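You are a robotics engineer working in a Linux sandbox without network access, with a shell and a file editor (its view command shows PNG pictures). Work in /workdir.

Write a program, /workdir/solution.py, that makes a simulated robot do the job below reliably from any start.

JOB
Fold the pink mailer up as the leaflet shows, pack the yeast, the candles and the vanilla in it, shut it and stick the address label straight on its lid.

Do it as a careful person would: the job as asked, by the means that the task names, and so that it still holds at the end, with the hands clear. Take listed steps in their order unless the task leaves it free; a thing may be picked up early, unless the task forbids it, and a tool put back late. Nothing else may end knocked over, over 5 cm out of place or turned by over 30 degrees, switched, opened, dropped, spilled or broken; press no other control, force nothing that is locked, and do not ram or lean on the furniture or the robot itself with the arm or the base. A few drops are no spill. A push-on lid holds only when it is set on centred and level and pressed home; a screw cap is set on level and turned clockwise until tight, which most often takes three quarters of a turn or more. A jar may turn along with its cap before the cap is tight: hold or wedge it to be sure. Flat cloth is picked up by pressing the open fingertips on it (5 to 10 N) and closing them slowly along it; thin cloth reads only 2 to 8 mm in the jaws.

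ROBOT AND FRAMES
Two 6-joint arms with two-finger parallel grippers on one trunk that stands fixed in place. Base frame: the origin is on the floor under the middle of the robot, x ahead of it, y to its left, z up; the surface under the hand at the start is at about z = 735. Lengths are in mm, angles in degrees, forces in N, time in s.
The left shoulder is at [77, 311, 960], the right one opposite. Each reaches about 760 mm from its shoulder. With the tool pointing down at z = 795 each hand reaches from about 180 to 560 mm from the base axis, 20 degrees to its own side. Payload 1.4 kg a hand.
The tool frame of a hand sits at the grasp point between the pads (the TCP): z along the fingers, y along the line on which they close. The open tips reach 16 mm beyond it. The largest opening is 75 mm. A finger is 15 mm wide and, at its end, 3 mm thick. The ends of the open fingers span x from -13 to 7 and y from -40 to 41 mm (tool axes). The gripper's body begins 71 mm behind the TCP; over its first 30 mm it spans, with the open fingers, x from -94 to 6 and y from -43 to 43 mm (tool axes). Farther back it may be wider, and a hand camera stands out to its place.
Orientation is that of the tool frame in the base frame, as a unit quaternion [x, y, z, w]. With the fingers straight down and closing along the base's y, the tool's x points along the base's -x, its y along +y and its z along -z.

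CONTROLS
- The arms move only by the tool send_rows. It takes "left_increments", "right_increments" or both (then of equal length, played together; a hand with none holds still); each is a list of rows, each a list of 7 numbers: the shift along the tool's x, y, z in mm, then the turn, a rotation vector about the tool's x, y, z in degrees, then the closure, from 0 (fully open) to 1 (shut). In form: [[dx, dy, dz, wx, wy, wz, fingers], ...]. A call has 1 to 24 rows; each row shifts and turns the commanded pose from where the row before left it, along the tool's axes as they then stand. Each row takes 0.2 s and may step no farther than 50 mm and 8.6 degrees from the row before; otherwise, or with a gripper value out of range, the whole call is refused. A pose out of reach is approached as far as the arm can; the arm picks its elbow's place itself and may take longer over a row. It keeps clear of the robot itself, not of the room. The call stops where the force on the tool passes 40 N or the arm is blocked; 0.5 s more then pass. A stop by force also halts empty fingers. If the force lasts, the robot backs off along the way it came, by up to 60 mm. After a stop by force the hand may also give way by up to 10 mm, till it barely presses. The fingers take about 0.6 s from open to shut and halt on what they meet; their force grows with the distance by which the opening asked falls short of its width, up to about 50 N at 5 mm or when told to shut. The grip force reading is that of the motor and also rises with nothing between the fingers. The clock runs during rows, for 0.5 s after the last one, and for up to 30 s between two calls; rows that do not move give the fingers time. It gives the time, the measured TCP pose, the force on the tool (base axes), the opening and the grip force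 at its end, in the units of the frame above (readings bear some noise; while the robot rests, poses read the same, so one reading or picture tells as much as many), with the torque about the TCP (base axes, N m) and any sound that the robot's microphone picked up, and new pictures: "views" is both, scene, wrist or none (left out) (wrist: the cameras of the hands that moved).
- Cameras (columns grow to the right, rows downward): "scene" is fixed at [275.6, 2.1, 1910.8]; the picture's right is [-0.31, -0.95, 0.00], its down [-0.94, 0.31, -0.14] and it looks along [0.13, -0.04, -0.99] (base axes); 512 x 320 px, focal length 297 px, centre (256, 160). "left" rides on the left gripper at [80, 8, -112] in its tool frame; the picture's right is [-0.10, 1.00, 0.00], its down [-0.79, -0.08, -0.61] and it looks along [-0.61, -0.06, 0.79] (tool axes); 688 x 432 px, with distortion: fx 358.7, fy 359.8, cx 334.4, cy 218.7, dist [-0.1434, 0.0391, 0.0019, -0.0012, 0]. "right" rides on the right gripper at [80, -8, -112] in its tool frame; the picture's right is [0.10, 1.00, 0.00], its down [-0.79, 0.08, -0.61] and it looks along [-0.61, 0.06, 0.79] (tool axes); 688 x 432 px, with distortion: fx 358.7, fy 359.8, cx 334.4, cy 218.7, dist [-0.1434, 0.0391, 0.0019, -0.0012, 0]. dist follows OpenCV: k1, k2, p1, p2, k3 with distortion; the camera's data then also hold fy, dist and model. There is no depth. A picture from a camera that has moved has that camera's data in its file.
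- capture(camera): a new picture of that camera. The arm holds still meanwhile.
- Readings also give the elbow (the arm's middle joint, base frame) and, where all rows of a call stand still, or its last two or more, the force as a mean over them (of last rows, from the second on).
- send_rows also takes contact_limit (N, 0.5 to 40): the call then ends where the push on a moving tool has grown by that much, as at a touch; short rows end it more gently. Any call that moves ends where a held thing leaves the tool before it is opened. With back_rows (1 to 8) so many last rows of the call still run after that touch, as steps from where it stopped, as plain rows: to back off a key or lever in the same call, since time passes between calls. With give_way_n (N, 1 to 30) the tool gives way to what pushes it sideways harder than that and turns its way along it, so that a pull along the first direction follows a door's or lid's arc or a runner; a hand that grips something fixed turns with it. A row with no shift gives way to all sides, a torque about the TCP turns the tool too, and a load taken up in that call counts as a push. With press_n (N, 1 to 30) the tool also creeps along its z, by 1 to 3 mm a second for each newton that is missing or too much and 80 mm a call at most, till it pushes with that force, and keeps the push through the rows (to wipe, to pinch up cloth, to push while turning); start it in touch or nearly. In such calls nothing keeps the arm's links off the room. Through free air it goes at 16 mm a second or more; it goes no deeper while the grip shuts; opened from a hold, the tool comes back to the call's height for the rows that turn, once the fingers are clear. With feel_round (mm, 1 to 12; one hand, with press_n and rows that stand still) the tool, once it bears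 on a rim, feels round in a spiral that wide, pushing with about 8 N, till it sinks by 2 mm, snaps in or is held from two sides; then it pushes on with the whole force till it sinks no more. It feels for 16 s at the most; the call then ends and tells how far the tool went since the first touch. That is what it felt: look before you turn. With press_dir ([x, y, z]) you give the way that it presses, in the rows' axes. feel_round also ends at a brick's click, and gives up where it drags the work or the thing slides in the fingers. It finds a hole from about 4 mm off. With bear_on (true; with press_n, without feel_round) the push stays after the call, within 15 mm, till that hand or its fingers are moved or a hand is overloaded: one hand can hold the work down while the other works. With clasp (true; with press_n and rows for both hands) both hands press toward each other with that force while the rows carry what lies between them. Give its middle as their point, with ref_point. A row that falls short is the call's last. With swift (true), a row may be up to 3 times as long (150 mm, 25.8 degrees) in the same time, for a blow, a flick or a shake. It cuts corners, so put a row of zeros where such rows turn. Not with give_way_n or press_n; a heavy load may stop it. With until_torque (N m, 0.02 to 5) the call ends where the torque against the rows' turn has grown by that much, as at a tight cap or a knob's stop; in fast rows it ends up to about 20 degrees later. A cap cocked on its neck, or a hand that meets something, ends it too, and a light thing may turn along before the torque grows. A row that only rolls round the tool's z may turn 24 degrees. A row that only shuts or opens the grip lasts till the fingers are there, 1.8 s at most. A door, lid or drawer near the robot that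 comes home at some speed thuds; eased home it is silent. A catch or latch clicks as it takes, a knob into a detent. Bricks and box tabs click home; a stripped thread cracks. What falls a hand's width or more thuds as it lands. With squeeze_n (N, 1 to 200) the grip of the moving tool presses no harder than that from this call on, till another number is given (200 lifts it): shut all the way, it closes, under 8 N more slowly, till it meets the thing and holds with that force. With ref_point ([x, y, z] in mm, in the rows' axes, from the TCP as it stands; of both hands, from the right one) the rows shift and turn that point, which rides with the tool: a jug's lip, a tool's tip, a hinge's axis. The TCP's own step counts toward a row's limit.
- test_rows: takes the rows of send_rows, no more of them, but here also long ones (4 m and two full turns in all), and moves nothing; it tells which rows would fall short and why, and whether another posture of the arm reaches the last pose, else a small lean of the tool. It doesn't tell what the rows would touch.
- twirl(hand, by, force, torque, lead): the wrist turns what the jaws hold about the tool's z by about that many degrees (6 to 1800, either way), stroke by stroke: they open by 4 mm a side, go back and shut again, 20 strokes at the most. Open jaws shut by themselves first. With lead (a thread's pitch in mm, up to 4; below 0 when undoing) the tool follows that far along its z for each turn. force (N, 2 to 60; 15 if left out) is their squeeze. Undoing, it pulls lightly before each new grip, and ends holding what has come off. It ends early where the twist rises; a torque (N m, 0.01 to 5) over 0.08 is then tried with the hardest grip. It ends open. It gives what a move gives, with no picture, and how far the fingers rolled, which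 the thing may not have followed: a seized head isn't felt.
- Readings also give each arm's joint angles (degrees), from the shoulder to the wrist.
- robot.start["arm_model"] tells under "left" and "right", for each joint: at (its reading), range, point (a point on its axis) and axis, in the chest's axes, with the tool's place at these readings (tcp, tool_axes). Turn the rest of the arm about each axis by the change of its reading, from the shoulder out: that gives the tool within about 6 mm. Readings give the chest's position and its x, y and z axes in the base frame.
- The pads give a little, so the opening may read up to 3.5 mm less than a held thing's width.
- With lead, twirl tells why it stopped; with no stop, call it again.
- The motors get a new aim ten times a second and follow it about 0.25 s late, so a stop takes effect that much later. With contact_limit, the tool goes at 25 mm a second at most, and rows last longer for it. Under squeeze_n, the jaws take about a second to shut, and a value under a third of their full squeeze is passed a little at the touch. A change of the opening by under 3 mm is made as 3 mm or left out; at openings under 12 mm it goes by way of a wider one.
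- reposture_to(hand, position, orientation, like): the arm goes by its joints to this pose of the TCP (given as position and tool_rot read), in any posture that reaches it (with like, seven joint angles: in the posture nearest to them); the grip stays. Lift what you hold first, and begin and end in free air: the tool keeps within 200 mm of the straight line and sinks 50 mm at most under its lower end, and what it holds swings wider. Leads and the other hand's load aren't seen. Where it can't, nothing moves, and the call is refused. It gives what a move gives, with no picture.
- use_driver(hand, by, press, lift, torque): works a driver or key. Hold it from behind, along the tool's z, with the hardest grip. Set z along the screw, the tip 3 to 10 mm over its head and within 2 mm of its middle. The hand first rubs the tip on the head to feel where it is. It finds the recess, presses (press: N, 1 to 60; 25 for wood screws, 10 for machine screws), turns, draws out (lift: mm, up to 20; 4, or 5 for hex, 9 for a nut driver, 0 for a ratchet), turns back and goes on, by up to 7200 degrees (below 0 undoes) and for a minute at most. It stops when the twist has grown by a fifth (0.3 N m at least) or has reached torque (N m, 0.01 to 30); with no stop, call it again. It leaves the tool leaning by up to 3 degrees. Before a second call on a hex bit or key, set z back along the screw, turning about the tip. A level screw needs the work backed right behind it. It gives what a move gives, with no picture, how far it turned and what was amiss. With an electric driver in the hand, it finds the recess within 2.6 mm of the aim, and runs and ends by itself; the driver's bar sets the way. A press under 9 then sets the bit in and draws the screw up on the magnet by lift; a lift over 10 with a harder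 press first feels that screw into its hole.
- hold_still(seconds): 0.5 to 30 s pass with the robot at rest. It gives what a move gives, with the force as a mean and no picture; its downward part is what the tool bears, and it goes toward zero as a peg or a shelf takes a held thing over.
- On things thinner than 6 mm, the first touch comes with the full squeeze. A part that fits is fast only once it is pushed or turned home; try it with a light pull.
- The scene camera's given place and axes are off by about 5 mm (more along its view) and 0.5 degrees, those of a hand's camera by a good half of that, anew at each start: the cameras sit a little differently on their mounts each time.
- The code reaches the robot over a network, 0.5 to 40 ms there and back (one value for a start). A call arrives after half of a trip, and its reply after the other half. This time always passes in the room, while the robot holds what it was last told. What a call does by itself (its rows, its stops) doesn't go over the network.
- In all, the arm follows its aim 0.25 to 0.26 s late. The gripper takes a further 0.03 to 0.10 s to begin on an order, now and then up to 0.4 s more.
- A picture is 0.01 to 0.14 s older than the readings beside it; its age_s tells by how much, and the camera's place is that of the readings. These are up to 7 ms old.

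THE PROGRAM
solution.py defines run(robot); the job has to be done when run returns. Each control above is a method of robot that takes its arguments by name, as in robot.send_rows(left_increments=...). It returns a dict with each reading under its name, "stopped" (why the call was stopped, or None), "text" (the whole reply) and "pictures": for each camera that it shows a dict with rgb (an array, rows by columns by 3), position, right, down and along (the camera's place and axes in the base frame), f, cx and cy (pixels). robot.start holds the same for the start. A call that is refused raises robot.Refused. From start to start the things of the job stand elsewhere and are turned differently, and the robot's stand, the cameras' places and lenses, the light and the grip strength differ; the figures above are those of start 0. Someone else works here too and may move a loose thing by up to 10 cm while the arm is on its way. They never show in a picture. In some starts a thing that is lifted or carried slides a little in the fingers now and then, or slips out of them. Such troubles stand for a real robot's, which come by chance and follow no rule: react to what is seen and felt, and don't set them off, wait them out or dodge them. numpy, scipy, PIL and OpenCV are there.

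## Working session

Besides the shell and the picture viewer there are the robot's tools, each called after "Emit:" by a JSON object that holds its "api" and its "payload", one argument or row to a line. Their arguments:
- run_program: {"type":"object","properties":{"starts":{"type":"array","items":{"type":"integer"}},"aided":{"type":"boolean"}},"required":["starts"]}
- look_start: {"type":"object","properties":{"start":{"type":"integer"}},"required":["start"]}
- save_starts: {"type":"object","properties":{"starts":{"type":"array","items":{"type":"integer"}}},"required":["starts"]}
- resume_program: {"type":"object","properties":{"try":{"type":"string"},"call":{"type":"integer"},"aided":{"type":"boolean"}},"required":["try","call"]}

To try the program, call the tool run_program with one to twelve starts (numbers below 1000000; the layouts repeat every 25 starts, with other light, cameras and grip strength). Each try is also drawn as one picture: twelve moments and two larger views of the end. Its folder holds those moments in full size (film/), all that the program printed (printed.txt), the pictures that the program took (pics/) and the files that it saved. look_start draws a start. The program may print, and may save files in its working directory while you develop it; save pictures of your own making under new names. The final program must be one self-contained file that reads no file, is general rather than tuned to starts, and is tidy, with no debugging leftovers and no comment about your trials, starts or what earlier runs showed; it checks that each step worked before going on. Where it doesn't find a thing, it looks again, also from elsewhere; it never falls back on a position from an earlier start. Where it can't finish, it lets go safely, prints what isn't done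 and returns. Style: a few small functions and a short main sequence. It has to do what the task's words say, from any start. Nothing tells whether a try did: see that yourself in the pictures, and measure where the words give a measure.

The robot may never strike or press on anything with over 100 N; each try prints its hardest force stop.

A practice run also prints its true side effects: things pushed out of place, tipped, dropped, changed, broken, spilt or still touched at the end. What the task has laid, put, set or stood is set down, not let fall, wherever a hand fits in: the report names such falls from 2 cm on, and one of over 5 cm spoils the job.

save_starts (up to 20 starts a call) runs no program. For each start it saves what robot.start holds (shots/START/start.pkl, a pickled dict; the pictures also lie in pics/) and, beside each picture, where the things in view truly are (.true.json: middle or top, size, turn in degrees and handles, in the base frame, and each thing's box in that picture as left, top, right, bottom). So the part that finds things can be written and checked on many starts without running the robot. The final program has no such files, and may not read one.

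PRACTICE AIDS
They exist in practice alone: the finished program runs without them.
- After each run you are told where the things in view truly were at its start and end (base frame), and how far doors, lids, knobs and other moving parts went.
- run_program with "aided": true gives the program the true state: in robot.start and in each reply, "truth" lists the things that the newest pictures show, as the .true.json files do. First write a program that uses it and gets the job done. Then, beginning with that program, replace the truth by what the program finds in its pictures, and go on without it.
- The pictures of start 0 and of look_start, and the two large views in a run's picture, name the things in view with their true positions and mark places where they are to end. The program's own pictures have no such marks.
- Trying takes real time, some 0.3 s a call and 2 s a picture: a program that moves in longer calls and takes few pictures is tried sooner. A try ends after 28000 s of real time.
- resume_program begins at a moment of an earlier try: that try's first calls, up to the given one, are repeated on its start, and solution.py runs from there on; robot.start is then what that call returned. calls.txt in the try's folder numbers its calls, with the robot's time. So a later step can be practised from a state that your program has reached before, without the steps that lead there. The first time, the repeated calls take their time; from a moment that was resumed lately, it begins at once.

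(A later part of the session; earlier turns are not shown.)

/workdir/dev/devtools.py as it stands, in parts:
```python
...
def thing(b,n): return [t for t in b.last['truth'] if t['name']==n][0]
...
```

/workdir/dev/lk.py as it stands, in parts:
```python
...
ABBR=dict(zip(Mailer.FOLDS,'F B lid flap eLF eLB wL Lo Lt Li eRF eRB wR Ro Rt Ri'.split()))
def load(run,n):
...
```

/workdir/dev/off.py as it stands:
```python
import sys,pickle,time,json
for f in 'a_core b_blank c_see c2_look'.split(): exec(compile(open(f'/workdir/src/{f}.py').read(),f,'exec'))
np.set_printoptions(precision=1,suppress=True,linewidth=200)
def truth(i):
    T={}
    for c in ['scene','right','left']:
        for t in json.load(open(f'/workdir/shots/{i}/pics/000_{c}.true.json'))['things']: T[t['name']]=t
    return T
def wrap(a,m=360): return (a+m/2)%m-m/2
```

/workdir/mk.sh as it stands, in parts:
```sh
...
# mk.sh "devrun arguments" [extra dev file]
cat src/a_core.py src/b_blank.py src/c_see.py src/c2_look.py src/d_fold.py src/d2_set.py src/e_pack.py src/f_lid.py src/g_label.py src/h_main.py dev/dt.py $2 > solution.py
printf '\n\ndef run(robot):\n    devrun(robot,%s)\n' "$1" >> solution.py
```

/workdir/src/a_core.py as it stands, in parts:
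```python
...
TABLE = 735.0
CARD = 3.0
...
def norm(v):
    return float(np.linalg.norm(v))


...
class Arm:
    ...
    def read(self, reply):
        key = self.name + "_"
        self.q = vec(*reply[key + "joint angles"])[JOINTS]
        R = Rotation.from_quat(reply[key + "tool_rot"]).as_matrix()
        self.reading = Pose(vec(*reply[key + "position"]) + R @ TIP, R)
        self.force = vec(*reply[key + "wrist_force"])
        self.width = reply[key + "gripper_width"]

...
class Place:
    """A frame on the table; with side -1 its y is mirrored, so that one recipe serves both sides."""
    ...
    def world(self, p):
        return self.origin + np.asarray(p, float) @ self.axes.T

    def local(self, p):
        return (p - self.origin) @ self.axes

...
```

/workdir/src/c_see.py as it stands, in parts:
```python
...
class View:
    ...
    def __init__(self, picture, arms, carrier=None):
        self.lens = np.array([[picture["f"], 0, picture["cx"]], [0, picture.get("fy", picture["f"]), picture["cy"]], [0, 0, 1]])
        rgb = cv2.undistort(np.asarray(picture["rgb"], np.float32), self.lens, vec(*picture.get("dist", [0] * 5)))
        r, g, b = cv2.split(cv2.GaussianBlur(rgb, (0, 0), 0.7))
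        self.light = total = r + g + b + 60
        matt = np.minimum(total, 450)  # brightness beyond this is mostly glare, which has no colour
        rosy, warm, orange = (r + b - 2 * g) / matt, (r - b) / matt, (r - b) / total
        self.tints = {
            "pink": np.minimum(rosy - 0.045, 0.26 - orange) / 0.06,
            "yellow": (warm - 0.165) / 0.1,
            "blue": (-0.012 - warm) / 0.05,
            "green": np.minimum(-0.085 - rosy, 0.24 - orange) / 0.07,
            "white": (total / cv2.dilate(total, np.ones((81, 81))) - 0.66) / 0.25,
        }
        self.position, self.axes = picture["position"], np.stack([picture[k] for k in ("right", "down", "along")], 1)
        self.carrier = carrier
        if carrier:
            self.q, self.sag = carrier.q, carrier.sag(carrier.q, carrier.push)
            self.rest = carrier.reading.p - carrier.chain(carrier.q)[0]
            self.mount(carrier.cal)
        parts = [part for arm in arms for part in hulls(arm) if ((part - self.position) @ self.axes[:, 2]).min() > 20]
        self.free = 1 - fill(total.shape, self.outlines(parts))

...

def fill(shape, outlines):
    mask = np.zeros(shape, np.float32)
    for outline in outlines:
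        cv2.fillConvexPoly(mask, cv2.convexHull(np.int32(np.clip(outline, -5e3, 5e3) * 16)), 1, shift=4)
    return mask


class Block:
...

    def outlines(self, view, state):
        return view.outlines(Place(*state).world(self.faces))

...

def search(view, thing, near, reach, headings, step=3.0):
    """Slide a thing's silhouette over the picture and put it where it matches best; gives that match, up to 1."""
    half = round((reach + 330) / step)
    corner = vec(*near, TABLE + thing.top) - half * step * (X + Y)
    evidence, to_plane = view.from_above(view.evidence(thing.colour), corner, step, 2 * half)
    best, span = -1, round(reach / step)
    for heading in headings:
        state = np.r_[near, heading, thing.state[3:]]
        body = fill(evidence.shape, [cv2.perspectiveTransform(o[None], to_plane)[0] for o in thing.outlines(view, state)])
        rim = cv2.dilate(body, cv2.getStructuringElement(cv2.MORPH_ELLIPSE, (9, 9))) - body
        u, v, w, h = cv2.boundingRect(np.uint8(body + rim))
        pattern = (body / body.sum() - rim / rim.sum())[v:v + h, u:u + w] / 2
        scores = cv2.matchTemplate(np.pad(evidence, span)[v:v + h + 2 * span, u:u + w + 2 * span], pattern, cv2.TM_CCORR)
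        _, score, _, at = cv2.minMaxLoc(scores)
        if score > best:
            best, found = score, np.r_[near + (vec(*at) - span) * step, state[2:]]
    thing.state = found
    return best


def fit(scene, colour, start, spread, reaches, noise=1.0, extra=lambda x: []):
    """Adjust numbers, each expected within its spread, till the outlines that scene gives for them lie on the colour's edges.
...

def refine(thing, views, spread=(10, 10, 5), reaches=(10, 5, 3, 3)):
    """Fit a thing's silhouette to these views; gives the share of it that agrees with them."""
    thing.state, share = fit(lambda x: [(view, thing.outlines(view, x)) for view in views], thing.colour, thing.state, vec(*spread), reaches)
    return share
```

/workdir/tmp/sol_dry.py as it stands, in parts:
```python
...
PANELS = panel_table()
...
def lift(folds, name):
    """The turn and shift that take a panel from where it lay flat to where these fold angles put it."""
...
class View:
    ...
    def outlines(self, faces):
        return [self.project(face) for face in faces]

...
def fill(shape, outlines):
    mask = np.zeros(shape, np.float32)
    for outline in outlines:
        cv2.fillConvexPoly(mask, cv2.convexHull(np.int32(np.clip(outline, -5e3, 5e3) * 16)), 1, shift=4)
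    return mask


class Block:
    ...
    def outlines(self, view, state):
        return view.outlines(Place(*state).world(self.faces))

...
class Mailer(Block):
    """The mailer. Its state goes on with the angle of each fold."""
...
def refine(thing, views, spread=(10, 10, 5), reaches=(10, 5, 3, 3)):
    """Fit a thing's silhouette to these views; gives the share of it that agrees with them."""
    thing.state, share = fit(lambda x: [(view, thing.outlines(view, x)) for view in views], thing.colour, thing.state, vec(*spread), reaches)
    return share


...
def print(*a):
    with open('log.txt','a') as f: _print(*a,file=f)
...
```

```bash
cd /workdir; cat > tmp/tint.py <<'E'
exec(open('/workdir/dev/lk.py').read())
box=Mailer(); IN=[];OUT=[]
for run,ns in (('078_start1',(9,13,18)),('078_start5',(13,20,26)),('078_start8',(10,12)),('078_start16',(10,13)),('078_start20',(10,13))):
    for n in ns:
        V,b,t,s=load(run,n)
        for v in V:
            m=fill(v.free.shape,box.outlines(v,t)); k=np.ones((9,9) if v.name else (5,5))
            rgb=cv2.GaussianBlur(np.float32(v.rgb),(0,0),.7)
            IN.append(rgb[(cv2.erode(m,k)*v.free>0)&(rgb.sum(2)>0)]); OUT.append(rgb[(cv2.dilate(m,np.ones((61,61) if v.name else (25,25)))-cv2.dilate(m,k))*v.free>0])
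IN,OUT=np.vstack(IN),np.vstack(OUT); pickle.dump((IN,OUT),open('tmp/px.pkl','wb'))
np.set_printoptions(precision=3)
for name,P in(('in',IN),('out',OUT)):
    r,g,b=P.T; T=r+g+b+60; M=np.minimum(T,450)
    for lo,hi in((60,150),(150,250),(250,400),(400,600),(600,900)):
        k=(T>lo)&(T<=hi)
        if name=='out': k&=((r+b-2*g)/M>.03)
        print(name,lo,k.sum(),'rosy',np.percentile(((r+b-2*g)/M)[k],[1,10,50,90]),'orange',np.percentile(((r-b)/T)[k],[10,50,90,99]),'g-b',np.percentile(((g-b)/T)[k],[10,50,90,99]))
print(len(OUT))
E
python3 tmp/tint.py
cat > tmp/pv.py <<'E'
exec(open('/workdir/dev/lk.py').read())
box=Mailer()
for run,ns in (('078_start1',(9,12,13,14)),('078_start5',(9,13,17,20,21,23)),('078_start8',(10,12)),('078_start16',(10,12)),('078_start20',(10,12))):
    for n in ns:
        V,b,t,s=load(run,n); o=[]
        for vs in [[v] for v in V]+[V]:
            box.state=t.copy(); sh=refine(box,vs,[10,10,5]+[0]*16); o.append('%s %.2f'%((box.state-t)[:3],sh))
        print(run[4:],n,' | '.join(o))
E
python3 tmp/pv.py
```

```text
in 60 1341 rosy [-0.074  0.128  0.197  0.277] orange [0.141 0.251 0.281 0.297] g-b [-0.03   0.01   0.053  0.092]
in 150 27001 rosy [-0.085  0.125  0.18   0.232] orange [0.164 0.225 0.258 0.288] g-b [-0.008  0.021  0.044  0.115]
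in 250 41825 rosy [-0.167  0.037  0.144  0.182] orange [0.095 0.144 0.19  0.385] g-b [-0.007  0.001  0.029  0.188]
in 400 819002 rosy [0.064 0.121 0.133 0.147] orange [0.102 0.127 0.15  0.166] g-b [-0.003  0.009  0.018  0.025]
in 600 291015 rosy [0.129 0.137 0.151 0.163] orange [0.097 0.104 0.14  0.157] g-b [-0.005  0.001  0.013  0.021]
out 60 705 rosy [0.031 0.035 0.084 0.096] orange [0.115 0.27  0.283 0.346] g-b [0.039 0.091 0.099 0.155]
out 150 3710 rosy [0.031 0.037 0.07  0.088] orange [0.142 0.23  0.266 0.283] g-b [0.043 0.079 0.095 0.108]
out 250 10731 rosy [0.03  0.034 0.046 0.095] orange [0.088 0.114 0.168 0.325] g-b [0.023 0.033 0.043 0.123]
out 400 19622 rosy [0.031 0.037 0.067 0.138] orange [0.089 0.106 0.156 0.199] g-b [-0.003  0.024  0.04   0.052]
out 600 1211 rosy [0.04  0.082 0.138 0.147] orange [0.034 0.099 0.113 0.115] g-b [-0.013  0.002  0.005  0.008]
572011
start1 9 [ 0.1  1.2 -0.1] 0.98 | [ 1.8 -0.8  0. ] 0.98 | [-0.6  0.8 -0.1] 1.00 | [1.1 0.2 0.1] 0.98
start1 12 [-2.   0.9 -0.5] 0.68 | [ 1.5 -2.4 -1.3] 0.66 | [-0.6 -0.1 -0.7] 1.00 | [-0.6  1.5 -0.7] 0.69
start1 13 [-0.1  1.6  0.5] 0.58 | [ 1.6 -2.9 -1.9] 0.60 | [ 2.2  0.2 -0.7] 0.99 | [ 1.8  5.2 -0.5] 0.57
start1 14 [-1.7  0.2  0.2] 0.57 | [ 0.9 -3.  -1.8] 0.58 | [ 2.3  0.2 -0.7] 1.00 | [ 0.2  3.9 -1. ] 0.57
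start5 9 [1.1 1.  0.4] 0.99 | [ 3.2 -3.8  0.5] 0.99 | [ 0.2 -1.   0.5] 1.00 | [ 2.1 -2.6  0.6] 0.97
start5 13 [1.7 2.2 1.4] 0.44 | [ 2.2 -3.5 -1.7] 0.54 | [-0.5 -0.6  0.1] 0.99 | [ 2.1 -4.2 -1.3] 0.48
start5 17 [2.3 2.1 0.3] 0.96 | [ 4.6 -0.6  0.4] 1.00 | [2.4 1.8 0.3] 0.97
start5 20 [1.  2.1 1.7] 0.44 | [ 2.2 -1.9 -2. ] 0.52 | [-0.4 -0.4  0.1] 1.00 | [ 2.8 -2.3  0.2] 0.47
start5 21 [2.4 2.2 0.5] 0.82 | [ 2.1 -3.6  0.1] 0.89 | [0.2 0.3 0.2] 0.99 | [ 2.3 -2.4  0.1] 0.83
start5 23 [0.1 0.4 0.2] 0.85 | [ 2.5 -4.1  0.4] 0.87 | [-0.3  0.3  0.3] 1.00 | [ 0.8 -1.9  0.4] 0.84
start8 10 [-0.3  0.3 -0.4] 0.99 | [-0.1 -3.1 -0.1] 0.99 | [-0.3  0.3 -0.2] 0.93 | [-0.1 -1.5 -0.2] 0.97
start8 12 [0.5 0.6 0.3] 0.93 | [-1.7 -1.   0.6] 0.97 | [-0.2  0.7  0.2] 0.99 | [-0.   0.7  0.2] 0.96
start16 10 [ 0.8  3.2 -0.4] 0.99 | [ 2.2 -4.2 -0. ] 0.98 | [-0.3 -0.4 -0.1] 1.00 | [ 1.6 -1.4 -0.2] 0.92
start16 12 [0.6 1.5 0.2] 0.96 | [0.4 1.1 0.4] 0.89 | [0.6 0.4 0.3] 1.00 | [0.6 1.4 0.3] 0.94
start20 10 [ 0.6  2.4 -0. ] 0.99 | [ 2.  -2.7 -0.1] 0.99 | [-0.1  0.4 -0. ] 1.00 | [ 1.3 -1.4 -0.1] 0.95
start20 12 [0.5 2.  0.1] 0.94 | [0.5 0.3 0.1] 0.88 | [-0.8  0.9 -0.4] 0.97 | [0.7 1.2 0.1] 0.91
```

```bash
cd /workdir; python3 - <<'E'
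s=open('src/c_see.py').read()
s=s.replace('''        rosy, warm, orange = (r + b - 2 * g) / matt, (r - b) / matt, (r - b) / total
''','''        rosy, warm, self.shade = (r + b - 2 * g) / matt, (r - b) / matt, np.log(total)
''').replace('''np.minimum(rosy - 0.045, 0.26 - orange) / 0.06,''','''np.minimum(rosy / 0.06 - 1, 2 - (g - b) / total / 0.03),''').replace("0.24 - orange","0.24 - (r - b) / total")
old=s[s.index("    def outlines(self, view, state):\n        place, folds"):s.index("def search(")]
new='''    def shown_faces(self, view, state):
        """The side of each panel that faces a camera."""
        place, folds, faces = Place(*state[:3]), dict(zip(self.FOLDS, state[3:])), []
        for name, panel in PANELS.items():
            R, t = lift(folds, name)
            shown = CARD * ((place.local(view.position) - t) @ R[:, 2] > 0)
            faces.append(place.world(np.array(panel[3]) @ R.T[:2] + shown * R[:, 2] + t))
        return faces

    def outlines(self, view, state):
        return view.outlines(self.shown_faces(view, state))

    def mismatch(self, view):
        """How badly the present state explains a view: each panel should be pink, and of one shade."""
        labels, evidence = np.zeros(view.free.shape, np.uint8), view.evidence("pink")
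        faces = sorted(self.shown_faces(view, self.state), key=lambda face: (face[:, 2].max() > TABLE + 12, -norm(face.mean(0) - view.position)))
        for label, outline in enumerate(view.outlines(faces), 1):
            paint(labels, outline, label)
        inside = (labels > 0) & (evidence > 0)
        means = np.bincount(labels[inside], view.shade[inside]) / np.maximum(np.bincount(labels[inside]), 1)
        return 3 * np.minimum(abs(view.shade[inside] - means[labels[inside]]), 0.5).sum() - evidence[labels > 0].sum()

    def scan(self, views, name, angles):
        """Set one fold to the angle that explains the views best, preferring what it was taken to be."""
        expected, costs = self[name], []
        for self[name] in angles:
            costs.append(sum(map(self.mismatch, views)) + 2 * abs(self[name] - expected))
        self[name] = angles[np.argmin(costs)]
        return np.array(costs)


'''
s=s.replace(old,new)
s=s.replace('''def fill(shape, outlines):
    mask = np.zeros(shape, np.float32)
    for outline in outlines:
        cv2.fillConvexPoly(mask, cv2.convexHull(np.int32(np.clip(outline, -5e3, 5e3) * 16)), 1, shift=4)
    return mask
''','''def paint(image, outline, value):
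    cv2.fillConvexPoly(image, cv2.convexHull(np.int32(np.clip(outline, -5e3, 5e3) * 16)), value, shift=4)


def fill(shape, outlines):
    mask = np.zeros(shape, np.float32)
    for outline in outlines:
        paint(mask, outline, 1)
    return mask
''')
old=s[s.index("def refine("):]
new='''def refine(thing, views, spread=(10, 10, 5), reaches=(10, 5, 3, 3)):
    """Fit a thing's silhouette to these views, all but the first of which may be a little askew; gives the share that agrees."""
    n, shifts = len(spread), np.zeros(2 * len(views))

    def scene(x):
        return [(view, [outline + shift for outline in thing.outlines(view, x[:n])]) for view, shift in zip(views, x[n:].reshape(-1, 2))]

    x, share = fit(scene, thing.colour, np.r_[thing.state, shifts], np.r_[spread, 0, 0, shifts[2:] + 1], reaches)
    thing.state = x[:n]
    return share
'''
s=s.replace(old,new)
open('src/c_see.py','w').write(s)
E
cat > tmp/sc.py <<'E'
exec(open('/workdir/dev/lk.py').read())
box=Mailer(); A=np.arange(-20,125,5.)
for run,n,names in (('078_start1',13,['front',('front ear',1),('front ear',-1)]),('078_start1',17,[('front ear',1),('front ear',-1)]),('078_start5',17,[('front ear',1)]),('078_start5',19,[('front ear',-1)]),('078_start8',12,['back',('inner',1),('back ear',1),'flap']),('078_start16',13,['front','back',('inner',-1),('wing',1)]),('078_start20',8,[('inner',1)])):
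    V,b,t,s=load(run,n); V=V[::-1]
    for name in names:
        box.state=t.copy(); tr=box[name]; box[name]=45; t0=time.time(); c=box.scan(V,name,A)-2*abs(A-45); c-=c.min()
        print(run[4:],n,ABBR[name],'true %.0f got %.0f %.1fs'%(tr,box[name],time.time()-t0),' '.join('%d'%(x/10) for x in c))
E
python3 tmp/sc.py
```

```text
start1 13 F true 85 got 90 0.3s 2402 2476 2534 2580 2610 2624 2621 2597 2553 2490 2400 2288 2155 2002 1826 1634 1430 1222 1008 773 604 235 0 122 196 234 259 276 286
start1 13 eLF true -10 got 30 0.3s 186 141 100 75 59 49 17 3 0 0 0 3 14 23 32 37 41 46 49 52 54 58 62 66 72 77 77 75 72
start1 13 eRF true -10 got 25 0.3s 141 98 61 57 47 30 9 3 0 0 3 12 22 31 37 41 45 48 50 52 54 56 59 64 68 67 65 63 61
start1 17 eLF true 88 got 85 0.2s 658 631 612 624 596 565 520 464 412 362 314 274 240 205 160 126 99 82 63 48 20 0 12 68 129 186 241 296 346
start1 17 eRF true -10 got 120 0.2s 28 16 5 8 15 24 24 24 24 24 24 24 24 23 23 22 22 21 20 19 17 15 14 13 11 8 5 2 0
start5 17 eLF true 89 got 85 0.2s 712 685 664 670 651 614 570 519 467 414 356 305 260 216 174 133 97 70 52 35 16 0 14 73 134 198 260 321 376
start5 19 eRF true 89 got 75 0.2s 292 267 258 250 246 246 237 224 208 190 171 150 123 99 72 49 28 14 4 0 0 11 33 64 96 120 142 162 177
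start8 12 B true 41 got 40 0.3s 4256 4142 3965 3666 3299 2879 2448 2117 1820 1457 1015 505 0 138 618 1052 1453 1872 2302 2755 3270 3784 4311 4822 5319 5613 5715 5693 5743
start8 12 Li true 21 got 15 0.3s 136 111 88 64 43 25 10 0 10 29 47 64 82 98 113 126 140 150 158 164 171 172 177 179 178 160 140 131 133
start8 12 eLB true 0 got 0 0.3s 50 34 20 6 0 8 24 53 88 132 187 244 298 347 338 343 346 350 351 351 349 345 340 333 326 315 307 310 318
start8 12 flap true 1 got 0 0.3s 217 156 98 42 0 6 41 76 108 137 162 184 205 225 250 278 316 366 419 470 520 560 604 646 689 731 770 772 771
start16 13 F true 20 got 20 0.3s 72 83 97 110 112 103 76 37 0 3 73 186 323 480 652 837 1025 1216 1401 1574 1658 1641 1646 1653 1660 1663 1667 1671 1673
start16 13 B true 40 got 40 0.3s 4438 4352 4181 3912 3505 3025 2473 2138 1836 1412 947 462 0 393 847 1211 1557 1963 2435 2897 3379 3923 4504 5078 5628 5910 5915 5798 5763
start16 13 Ri true 22 got 15 0.3s 131 109 87 66 47 28 14 0 1 14 29 44 61 72 85 94 100 111 115 125 132 149 162 168 164 148 125 114 122
start16 13 wL true 0 got 0 0.3s 122 95 69 33 0 15 63 116 170 229 288 348 408 465 493 475 478 481 484 487 491 495 498 499 500 501 502 503 507
start20 8 Li true 0 got 30 0.1s 0 0 0 0 0 0 0 0 0 1 1 3 6 7 10 13 16 19 22 25 29 32 35 34 33 33 33 33 34
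```

```bash
cd /workdir && wc -l src/* dev/* && cat src/a_core.py src/b_blank.py
```

```text
   319 src/a_core.py
    42 src/b_blank.py
   105 src/c2_look.py
   231 src/c_see.py
   128 src/d2_set.py
   202 src/d_fold.py
   147 src/e_pack.py
   111 src/f_lid.py
    74 src/g_label.py
   155 src/h_main.py
    40 dev/ba.py
    31 dev/ba2.py
    55 dev/calfit.py
    24 dev/calmodel.py
    64 dev/devtools.py
    26 dev/dry.py
    66 dev/dry2.py
   112 dev/dt.py
    15 dev/dv.py
    20 dev/e1.py
    37 dev/e10.py
    10 dev/e11.py
    10 dev/e12.py
    21 dev/e13.py
    18 dev/e14.py
    10 dev/e15.py
    15 dev/e16.py
    10 dev/e17.py
     8 dev/e18.py
     6 dev/e19.py
    30 dev/e2.py
     7 dev/e20.py
    15 dev/e3.py
    14 dev/e4.py
    17 dev/e5.py
    39 dev/e6.py
    16 dev/e7.py
    18 dev/e8.py
     9 dev/e9.py
    80 dev/geo.py
    13 dev/hist.py
    39 dev/kin.py
    42 dev/lib0.py
    23 dev/lk.py
     9 dev/off.py
  2483 total
import math
import re
from collections import namedtuple

import cv2
import numpy as np
from scipy.ndimage import map_coordinates
from scipy.spatial.distance import cdist
from scipy.spatial.transform import Rotation

TABLE = 735.0
CARD = 3.0
X, Y, Z = np.eye(3)
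JOINTS = [0, 1, 3, 4, 5, 6]
TIP = np.array([2.0, 0.0, 16.0])  # between the fingertips, from the TCP

# Where the fingertips are, the tool's axes, and the force that the tips exert.
Pose = namedtuple("Pose", "p R f", defaults=[np.zeros(3)])


class Failed(Exception):
    """A step that could not be done."""


def vec(*v):
    return np.array(v, float)


def norm(v):
    return float(np.linalg.norm(v))


def unit(v):
    return np.asarray(v, float) / norm(v)


def rot(v):
    return cv2.Rodrigues(np.asarray(v, float))[0]


def rotvec(R):
    return Rotation.from_matrix(R).as_rotvec()


def turn(axis, degrees):
    return rot(unit(axis) * math.radians(degrees))


def wrap(angle, full=360):
    return (angle + full / 2) % full - full / 2


def frame(z, x):
    """Tool axes with the fingers along z and the camera's side toward x."""
    z = unit(z)
    x = unit(np.asarray(x, float) - z * np.dot(z, x))
    return np.stack([x, np.cross(z, x), z], 1)


DOWN = frame(-Z, -X)


def between(a, b, step, swing, least=1):
    """Poses from a (left out) to b, at most step mm and swing degrees apart."""
    w = rotvec(b.R @ a.R.T)
    n = math.ceil(max(least, norm(b.p - a.p) / step, math.degrees(norm(w)) / swing, norm(b.f - a.f) / 2.5))
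    return [Pose(a.p + (b.p - a.p) * s, rot(w * s) @ a.R, a.f + (b.f - a.f) * s) for s in np.arange(1, n + 1) / n]


class Arm:
    """One arm: its kinematics, its calibration and what it was last told."""

    SAG = vec(0, 0.08, 0.0, 0.7, 0.7, 1.5)  # unread give, degrees per N m of weight
    GIVE = np.degrees(1e-3 / vec(80, 80, 80, 10, 10, 10))  # the motors' give, degrees per N mm
    HOME = vec(20, 20, 100, 40, 80, 0)
    BAND = vec(0.26, 0.82, 0.55, 0.58, 0.52, 0.42)  # by how much friction holds each joint back

    def __init__(self, name, start):
        model, chest = start["arm_model"][name], vec(*start["chest position"])
        self.name, self.side = name, 1 if name == "left" else -1
        self.q0 = vec(*model["at"])[JOINTS]
        self.limits = np.array(model["range"])[JOINTS]
        self.points = np.array(model["point"])[JOINTS] + chest
        self.axes = [unit(model["axis"][j]) for j in JOINTS]
        self.tool = Rotation.from_matrix(np.array(model["tool_axes"]).T).as_matrix()
        self.tip = vec(*model["tcp"]) + chest + self.tool @ TIP
        self.cal = np.zeros(15)  # joint offsets, base shift, camera shift, camera turn
        self.grip = 0.0
        self.point = np.zeros(3)  # the point of the hand that poses refer to, from TIP
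        self.read(start)
        self.rebase()
        picture = start["pictures"][name]
        p, R, _ = self.reading
        axes = np.stack([picture[k] for k in ("right", "down", "along")], 1)
        self.mount = R.T @ (picture["position"] - p), R.T @ axes

    def read(self, reply):
        key = self.name + "_"
        self.q = vec(*reply[key + "joint angles"])[JOINTS]
        R = Rotation.from_quat(reply[key + "tool_rot"]).as_matrix()
        self.reading = Pose(vec(*reply[key + "position"]) + R @ TIP, R)
        self.force = vec(*reply[key + "wrist_force"])
        self.width = reply[key + "gripper_width"]

    def use(self, point=(0, 0, 0)):
        """Let poses and pushes refer to this point of the hand."""
        self.point = vec(*point)

    def rebase(self):
        """After a stop the command restarts from where the hand is."""
        self.sent, self.q_aim, self.push = self.tcp(self.q), self.q, np.zeros(3)
        self.bias, self.lag = np.zeros(6), np.zeros(6)

    def sync(self):
        """Take the present place as the aim; right only where the hand bears just its planned push."""
        self.bias += self.q_aim - self.q
        self.q_aim = self.q

    def chain(self, q):
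        R, t, points, axes = np.eye(3), np.zeros(3), [], []
        for axis, point, angle in zip(self.axes, self.points, np.radians(q - self.q0)):
            points.append(R @ point + t)
            axes.append(R @ axis)
            R = R @ rot(axis * angle)
            t = points[-1] - R @ point
        return R @ self.tip + t, R @ self.tool, np.array(points), np.array(axes)

    def sag(self, q, push=np.zeros(3)):
        """How far the links give, unread, under their weight and the tips' push."""
        p, R, points, axes = self.chain(q)
        centres = np.vstack([(points[1:4] + points[2:5]) / 2, points[5], p + R @ vec(-37, 0, -111)])
        moments = np.cumsum((centres * vec(1.2, 0.9, 0.4, 0.35, 0.7)[:, None])[::-1], 0)[::-1]
        levers = moments - points[1:] * vec(3.55, 2.35, 1.45, 1.05, 0.7)[:, None]
        weight = 9.81 * vec(0, *(axes[1:, 1] * levers[:, 0] - axes[1:, 0] * levers[:, 1]))
        return self.SAG * 1e-3 * (weight - np.cross(axes, p + R @ self.point - points) @ push)

    def true_pose(self, q, cal=None, sag=None):
        cal = self.cal if cal is None else cal
        p, R = self.chain(q + cal[:6] + (self.sag(q, self.push) if sag is None else sag))[:2]
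        return Pose(p + cal[6:9], R)

    @property
    def pose(self):
        p, R, _ = self.true_pose(self.q)
        return Pose(p + R @ self.point + self.reading.p - self.chain(self.q)[0], R)

    @property
    def aim(self):
        p, R, _ = self.true_pose(self.q_aim)
        return Pose(p + R @ self.point, R, self.push)

    def solve(self, pose, q):
        """Joint readings that truly put the tool at pose, and by how much they miss it."""
        for i in range(40):
            if i < 3 or i % 4 == 0:
                offset = self.cal[:6] + self.sag(q, pose.f)
            p, R, points, axes = self.chain(q + offset)
            miss = np.r_[pose.p - pose.R @ self.point - self.cal[6:9] - p, 200 * rotvec(pose.R @ R.T)]
            if norm(miss) < 0.1:
                break
            J = np.hstack([np.cross(axes, p - points), 200 * axes]).T
            step = np.degrees(np.linalg.solve(J.T @ J + 10 * np.eye(6), J.T @ miss))
            q = np.clip(q + step * min(1, 25 / abs(step).max()), self.limits[:, 0] + 3, self.limits[:, 1] - 3)
        return q, norm(miss)

    def posture(self, pose):
        return self.solve(pose, self.HOME * vec(self.side, 1, 1, 1, 1, 1))

    def reaches(self, pose):
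        """Whether the arm gets there with some room in its joints, and with camera and wrist clear of the trunk."""
        q, miss = self.posture(pose)
        p, R = self.chain(q)[:2]
        nearest = min((p + R @ spot)[0] - size for spot, size in (((0, 0, 0), 45), ((82, 0, -132), 20), ((-46, 0, -245), 35)))
        return miss < 1 and nearest > 165 and (abs(q - self.limits.T) > 7).all()

    def command(self, pose):
        """What to tell the arm so that it truly reaches pose, with friction and the push made up for."""
        q, miss = self.solve(pose, self.q_aim)
        if miss > 3:
            raise Failed(f"the {self.name} hand does not reach {pose.p.round()}")
        self.lag = np.clip(self.lag + (q - self.q_aim) / 0.08, -1, 1)
        self.q_aim, self.push = q, pose.f
        p, R, points, axes = self.chain(q)
        give = self.GIVE * (np.cross(axes, p + R @ self.point - points) @ pose.f)
        q = q + self.bias + self.BAND * self.lag + give
        return self.tcp(np.clip(q, self.limits[:, 0] + 0.5, self.limits[:, 1] - 0.5))

    def tcp(self, q):
        p, R = self.chain(q)[:2]
        return Pose(p - R @ TIP, R)

    def row(self, target):
        """The row that takes the command on to target."""
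        (p, R, _), self.sent = self.sent, target
        return [*np.r_[R.T @ (target.p - p), np.degrees(rotvec(R.T @ target.R))].round(5).tolist(), self.grip]


class Bot:
    """Both arms, moved in true base coordinates."""

    def __init__(self, robot):
        self.robot, self.last, self.clicks = robot, robot.start, 0
        self.left, self.right = self.arms = Arm("left", robot.start), Arm("right", robot.start)

    def note(self, reply):
        self.last = reply
        self.clicks += sum(line.count("click") for line in reply["text"].split("\n") if line.startswith("heard"))
        for arm in self.arms:
            arm.read(reply)

    def send(self, targets, **options):
        """Send lists of commands, one for each arm and all of one length. A grip that merely shifts does not end it."""
        count = len(next(iter(targets.values())))
        done = 0
        for _ in range(count + 5):
            rows, index = {arm.name + "_increments": [] for arm in targets}, []
            for i in range(done, count):
                n = max(len(between(arm.sent, steps[i], 49, 8.5)) for arm, steps in targets.items())
                if len(index) + n > 24:
                    break
                index += [i] * n
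                for arm, steps in targets.items():
                    rows[arm.name + "_increments"] += map(arm.row, between(arm.sent, steps[i], 49, 8.5, n))
            self.note(self.robot.send_rows(**rows, **options))
            stop, done = self.last["stopped"], index[-1] + 1
            if stop or "out of reach" in self.last["text"]:
                if "held thing left" not in (stop or ""):
                    break
                done = index[int(re.search(r"row (\d+)", stop)[1]) - 1]
                targets = {arm: targets.get(arm, [arm.sent] * count) for arm in self.arms}
                for arm in self.arms:
                    arm.sent = arm.tcp(arm.q)
            if done == count:
                return
        for arm in self.arms if stop else targets:
            arm.rebase()
        raise Failed(stop or "a pose was out of reach")

    def play(self, paths, **options):
        self.send({arm: [arm.command(pose) for pose in poses] for arm, poses in paths.items()}, **options)

    def path(self, arm, poses, step):
        out, at = [], arm.aim
        for pose in poses:
            out += between(at, pose, step, min(6.0, step))
            at = pose
        return out

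    def go(self, arm, *poses, step=35, grip=None, **options):
        if grip is not None:
            arm.grip = grip
        return self.play({arm: self.path(arm, poses, step)}, **options)

    def travel(self, arm, pose, grip=None):
        """Take a raised hand to pose by turning its joints evenly, never dipping on the way."""
        q, miss = arm.posture(pose)
        if miss > 3:
            raise Failed(f"the {arm.name} hand does not reach {pose.p.round()}")
        start, poses = arm.aim, []
        arm.bias *= 0
        n = math.ceil(max(0.1, abs(q - arm.q_aim).max() / 6, norm(pose.p - start.p) / 38))
        for s in np.arange(1, n + 1) / n:
            joints = arm.q_aim + (q - arm.q_aim) * s
            p, R, _ = arm.true_pose(joints)
            p = p + R @ arm.point
            raised = Pose(vec(p[0], p[1], max(p[2], start.p[2] + (pose.p[2] - start.p[2]) * s)), R)
            poses.append(raised if arm.solve(raised, joints)[1] < 1 else Pose(p, R))
        if grip is not None:
            arm.grip = grip
        return self.play({arm: poses})

    def land(self, arm, pose, back=12 * Z):
        """Bring a free hand exactly to pose, coming from pose + back."""
        for allowed in (14, 8, 5):
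            self.go(arm, Pose(pose.p + back, pose.R), pose)
            miss = arm.pose.p - pose.p
            if miss @ unit(back) > allowed:
                raise Failed(f"the {arm.name} hand came down on something")
            arm.sync()
            if norm(miss) < 1.5:
                break

    def follow(self, arm, *poses, step=8):
        """Go through poses one by one, making up for the load met on the way."""
        for pose in poses:
            self.go(arm, pose, step=step)
            arm.sync()

    def jaws(self, arm, opening, rows=3, **options):
        arm.grip = 1 - opening / 75
        self.send({arm: [arm.sent] * rows}, **options)

    def wait(self, seconds):
        self.note(self.robot.hold_still(seconds=seconds))


def hand(camera, ahead=0, outward=0):
    """Tool axes: fingers down with the camera at that bearing, then the wrist leant so many degrees toward x and y."""
    return rot(np.radians([-outward, ahead, 0])) @ frame(-Z, turn(Z, camera) @ X)


class Place:
    """A frame on the table; with side -1 its y is mirrored, so that one recipe serves both sides."""

    def __init__(self, x, y, heading, side=1):
        self.origin, self.heading, self.side = vec(x, y, TABLE), heading, side
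        self.axes = turn(Z, heading) * vec(1, side, 1)

    def toward(self, arm):
        return Place(*self.origin[:2], self.heading, arm.side)

    def world(self, p):
        return self.origin + np.asarray(p, float) @ self.axes.T

    def local(self, p):
        return (p - self.origin) @ self.axes

    def __call__(self, p, R, f=(0, 0, 0)):
        return Pose(self.world(p), self.axes @ R * vec(1, self.side, 1), self.axes @ f)


def mirrored(points):
    return points + [(x, -y) for x, y in points[::-1]]


def panel_table():
    """For each panel of the flat blank: its parent, a point of its crease, the way out from there and its outline."""
    panels = {
        "base": (None, (0, 0), (1, 0), mirrored([(-61.5, 98), (61.5, 98)])),
        "front": ("base", (-61.5, 0), (-1, 0), mirrored([(-130.5, 95), (-61.5, 95)])),
        "back": ("base", (61.5, 0), (1, 0), mirrored([(61.5, 95), (130.5, 95)])),
        "lid": ("back", (130.5, 0), (1, 0), mirrored([(130.5, 87.5), (248, 87.5)])),
        "flap": ("lid", (248, 0), (1, 0), mirrored([(248, 82.3), (290, 82.3), (304, 76.5), (310.5, 62)])),
    }
    ear = [(65, 95), (65, 152.5), (112, 152.5), (126, 127), (128, 95)]
    wing = [(130.5, 87.5), (138, 108.5), (147, 120), (156, 129), (183, 146.5), (221, 146.5), (241.5, 87.5)]
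    for side in (1, -1):
        for name, parent, outline in (
            ("front ear", "front", [(-x, y) for x, y in ear[::-1]]),
            ("back ear", "back", ear),
            ("wing", "lid", wing),
            ("outer", "base", [(-63, 98), (-63, 167), (63, 167), (63, 98)]),
            ("top", ("outer", side), [(-58.5, 167), (-58.5, 174), (58.5, 174), (58.5, 167)]),
            ("inner", ("top", side), [(-58.5, 174), (-55.5, 241), (55.5, 241), (58.5, 174)]),
        ):
            panels[name, side] = parent, (0, side * outline[0][1]), (0, side), [(x, side * y) for x, y in outline][::side]
    return panels


PANELS = panel_table()
FLAT = np.vstack([np.linspace((*a, 0), (*b, 0), 8) for *_, outline in PANELS.values() for a, b in zip(outline, outline[1:] + outline[:1])])


def lift(folds, name):
    """The turn and shift that take a panel from where it lay flat to where these fold angles put it."""
    parent, hinge, out, _ = PANELS[name]
    if parent is None:
        return np.eye(3), np.zeros(3)
    R, t = lift(folds, parent)
    hinge, fold = vec(*hinge, CARD / 2), turn((out[1], -out[0], 0), folds.get(name, 0))
    return R @ fold, R @ (hinge - fold @ hinge) + t
```

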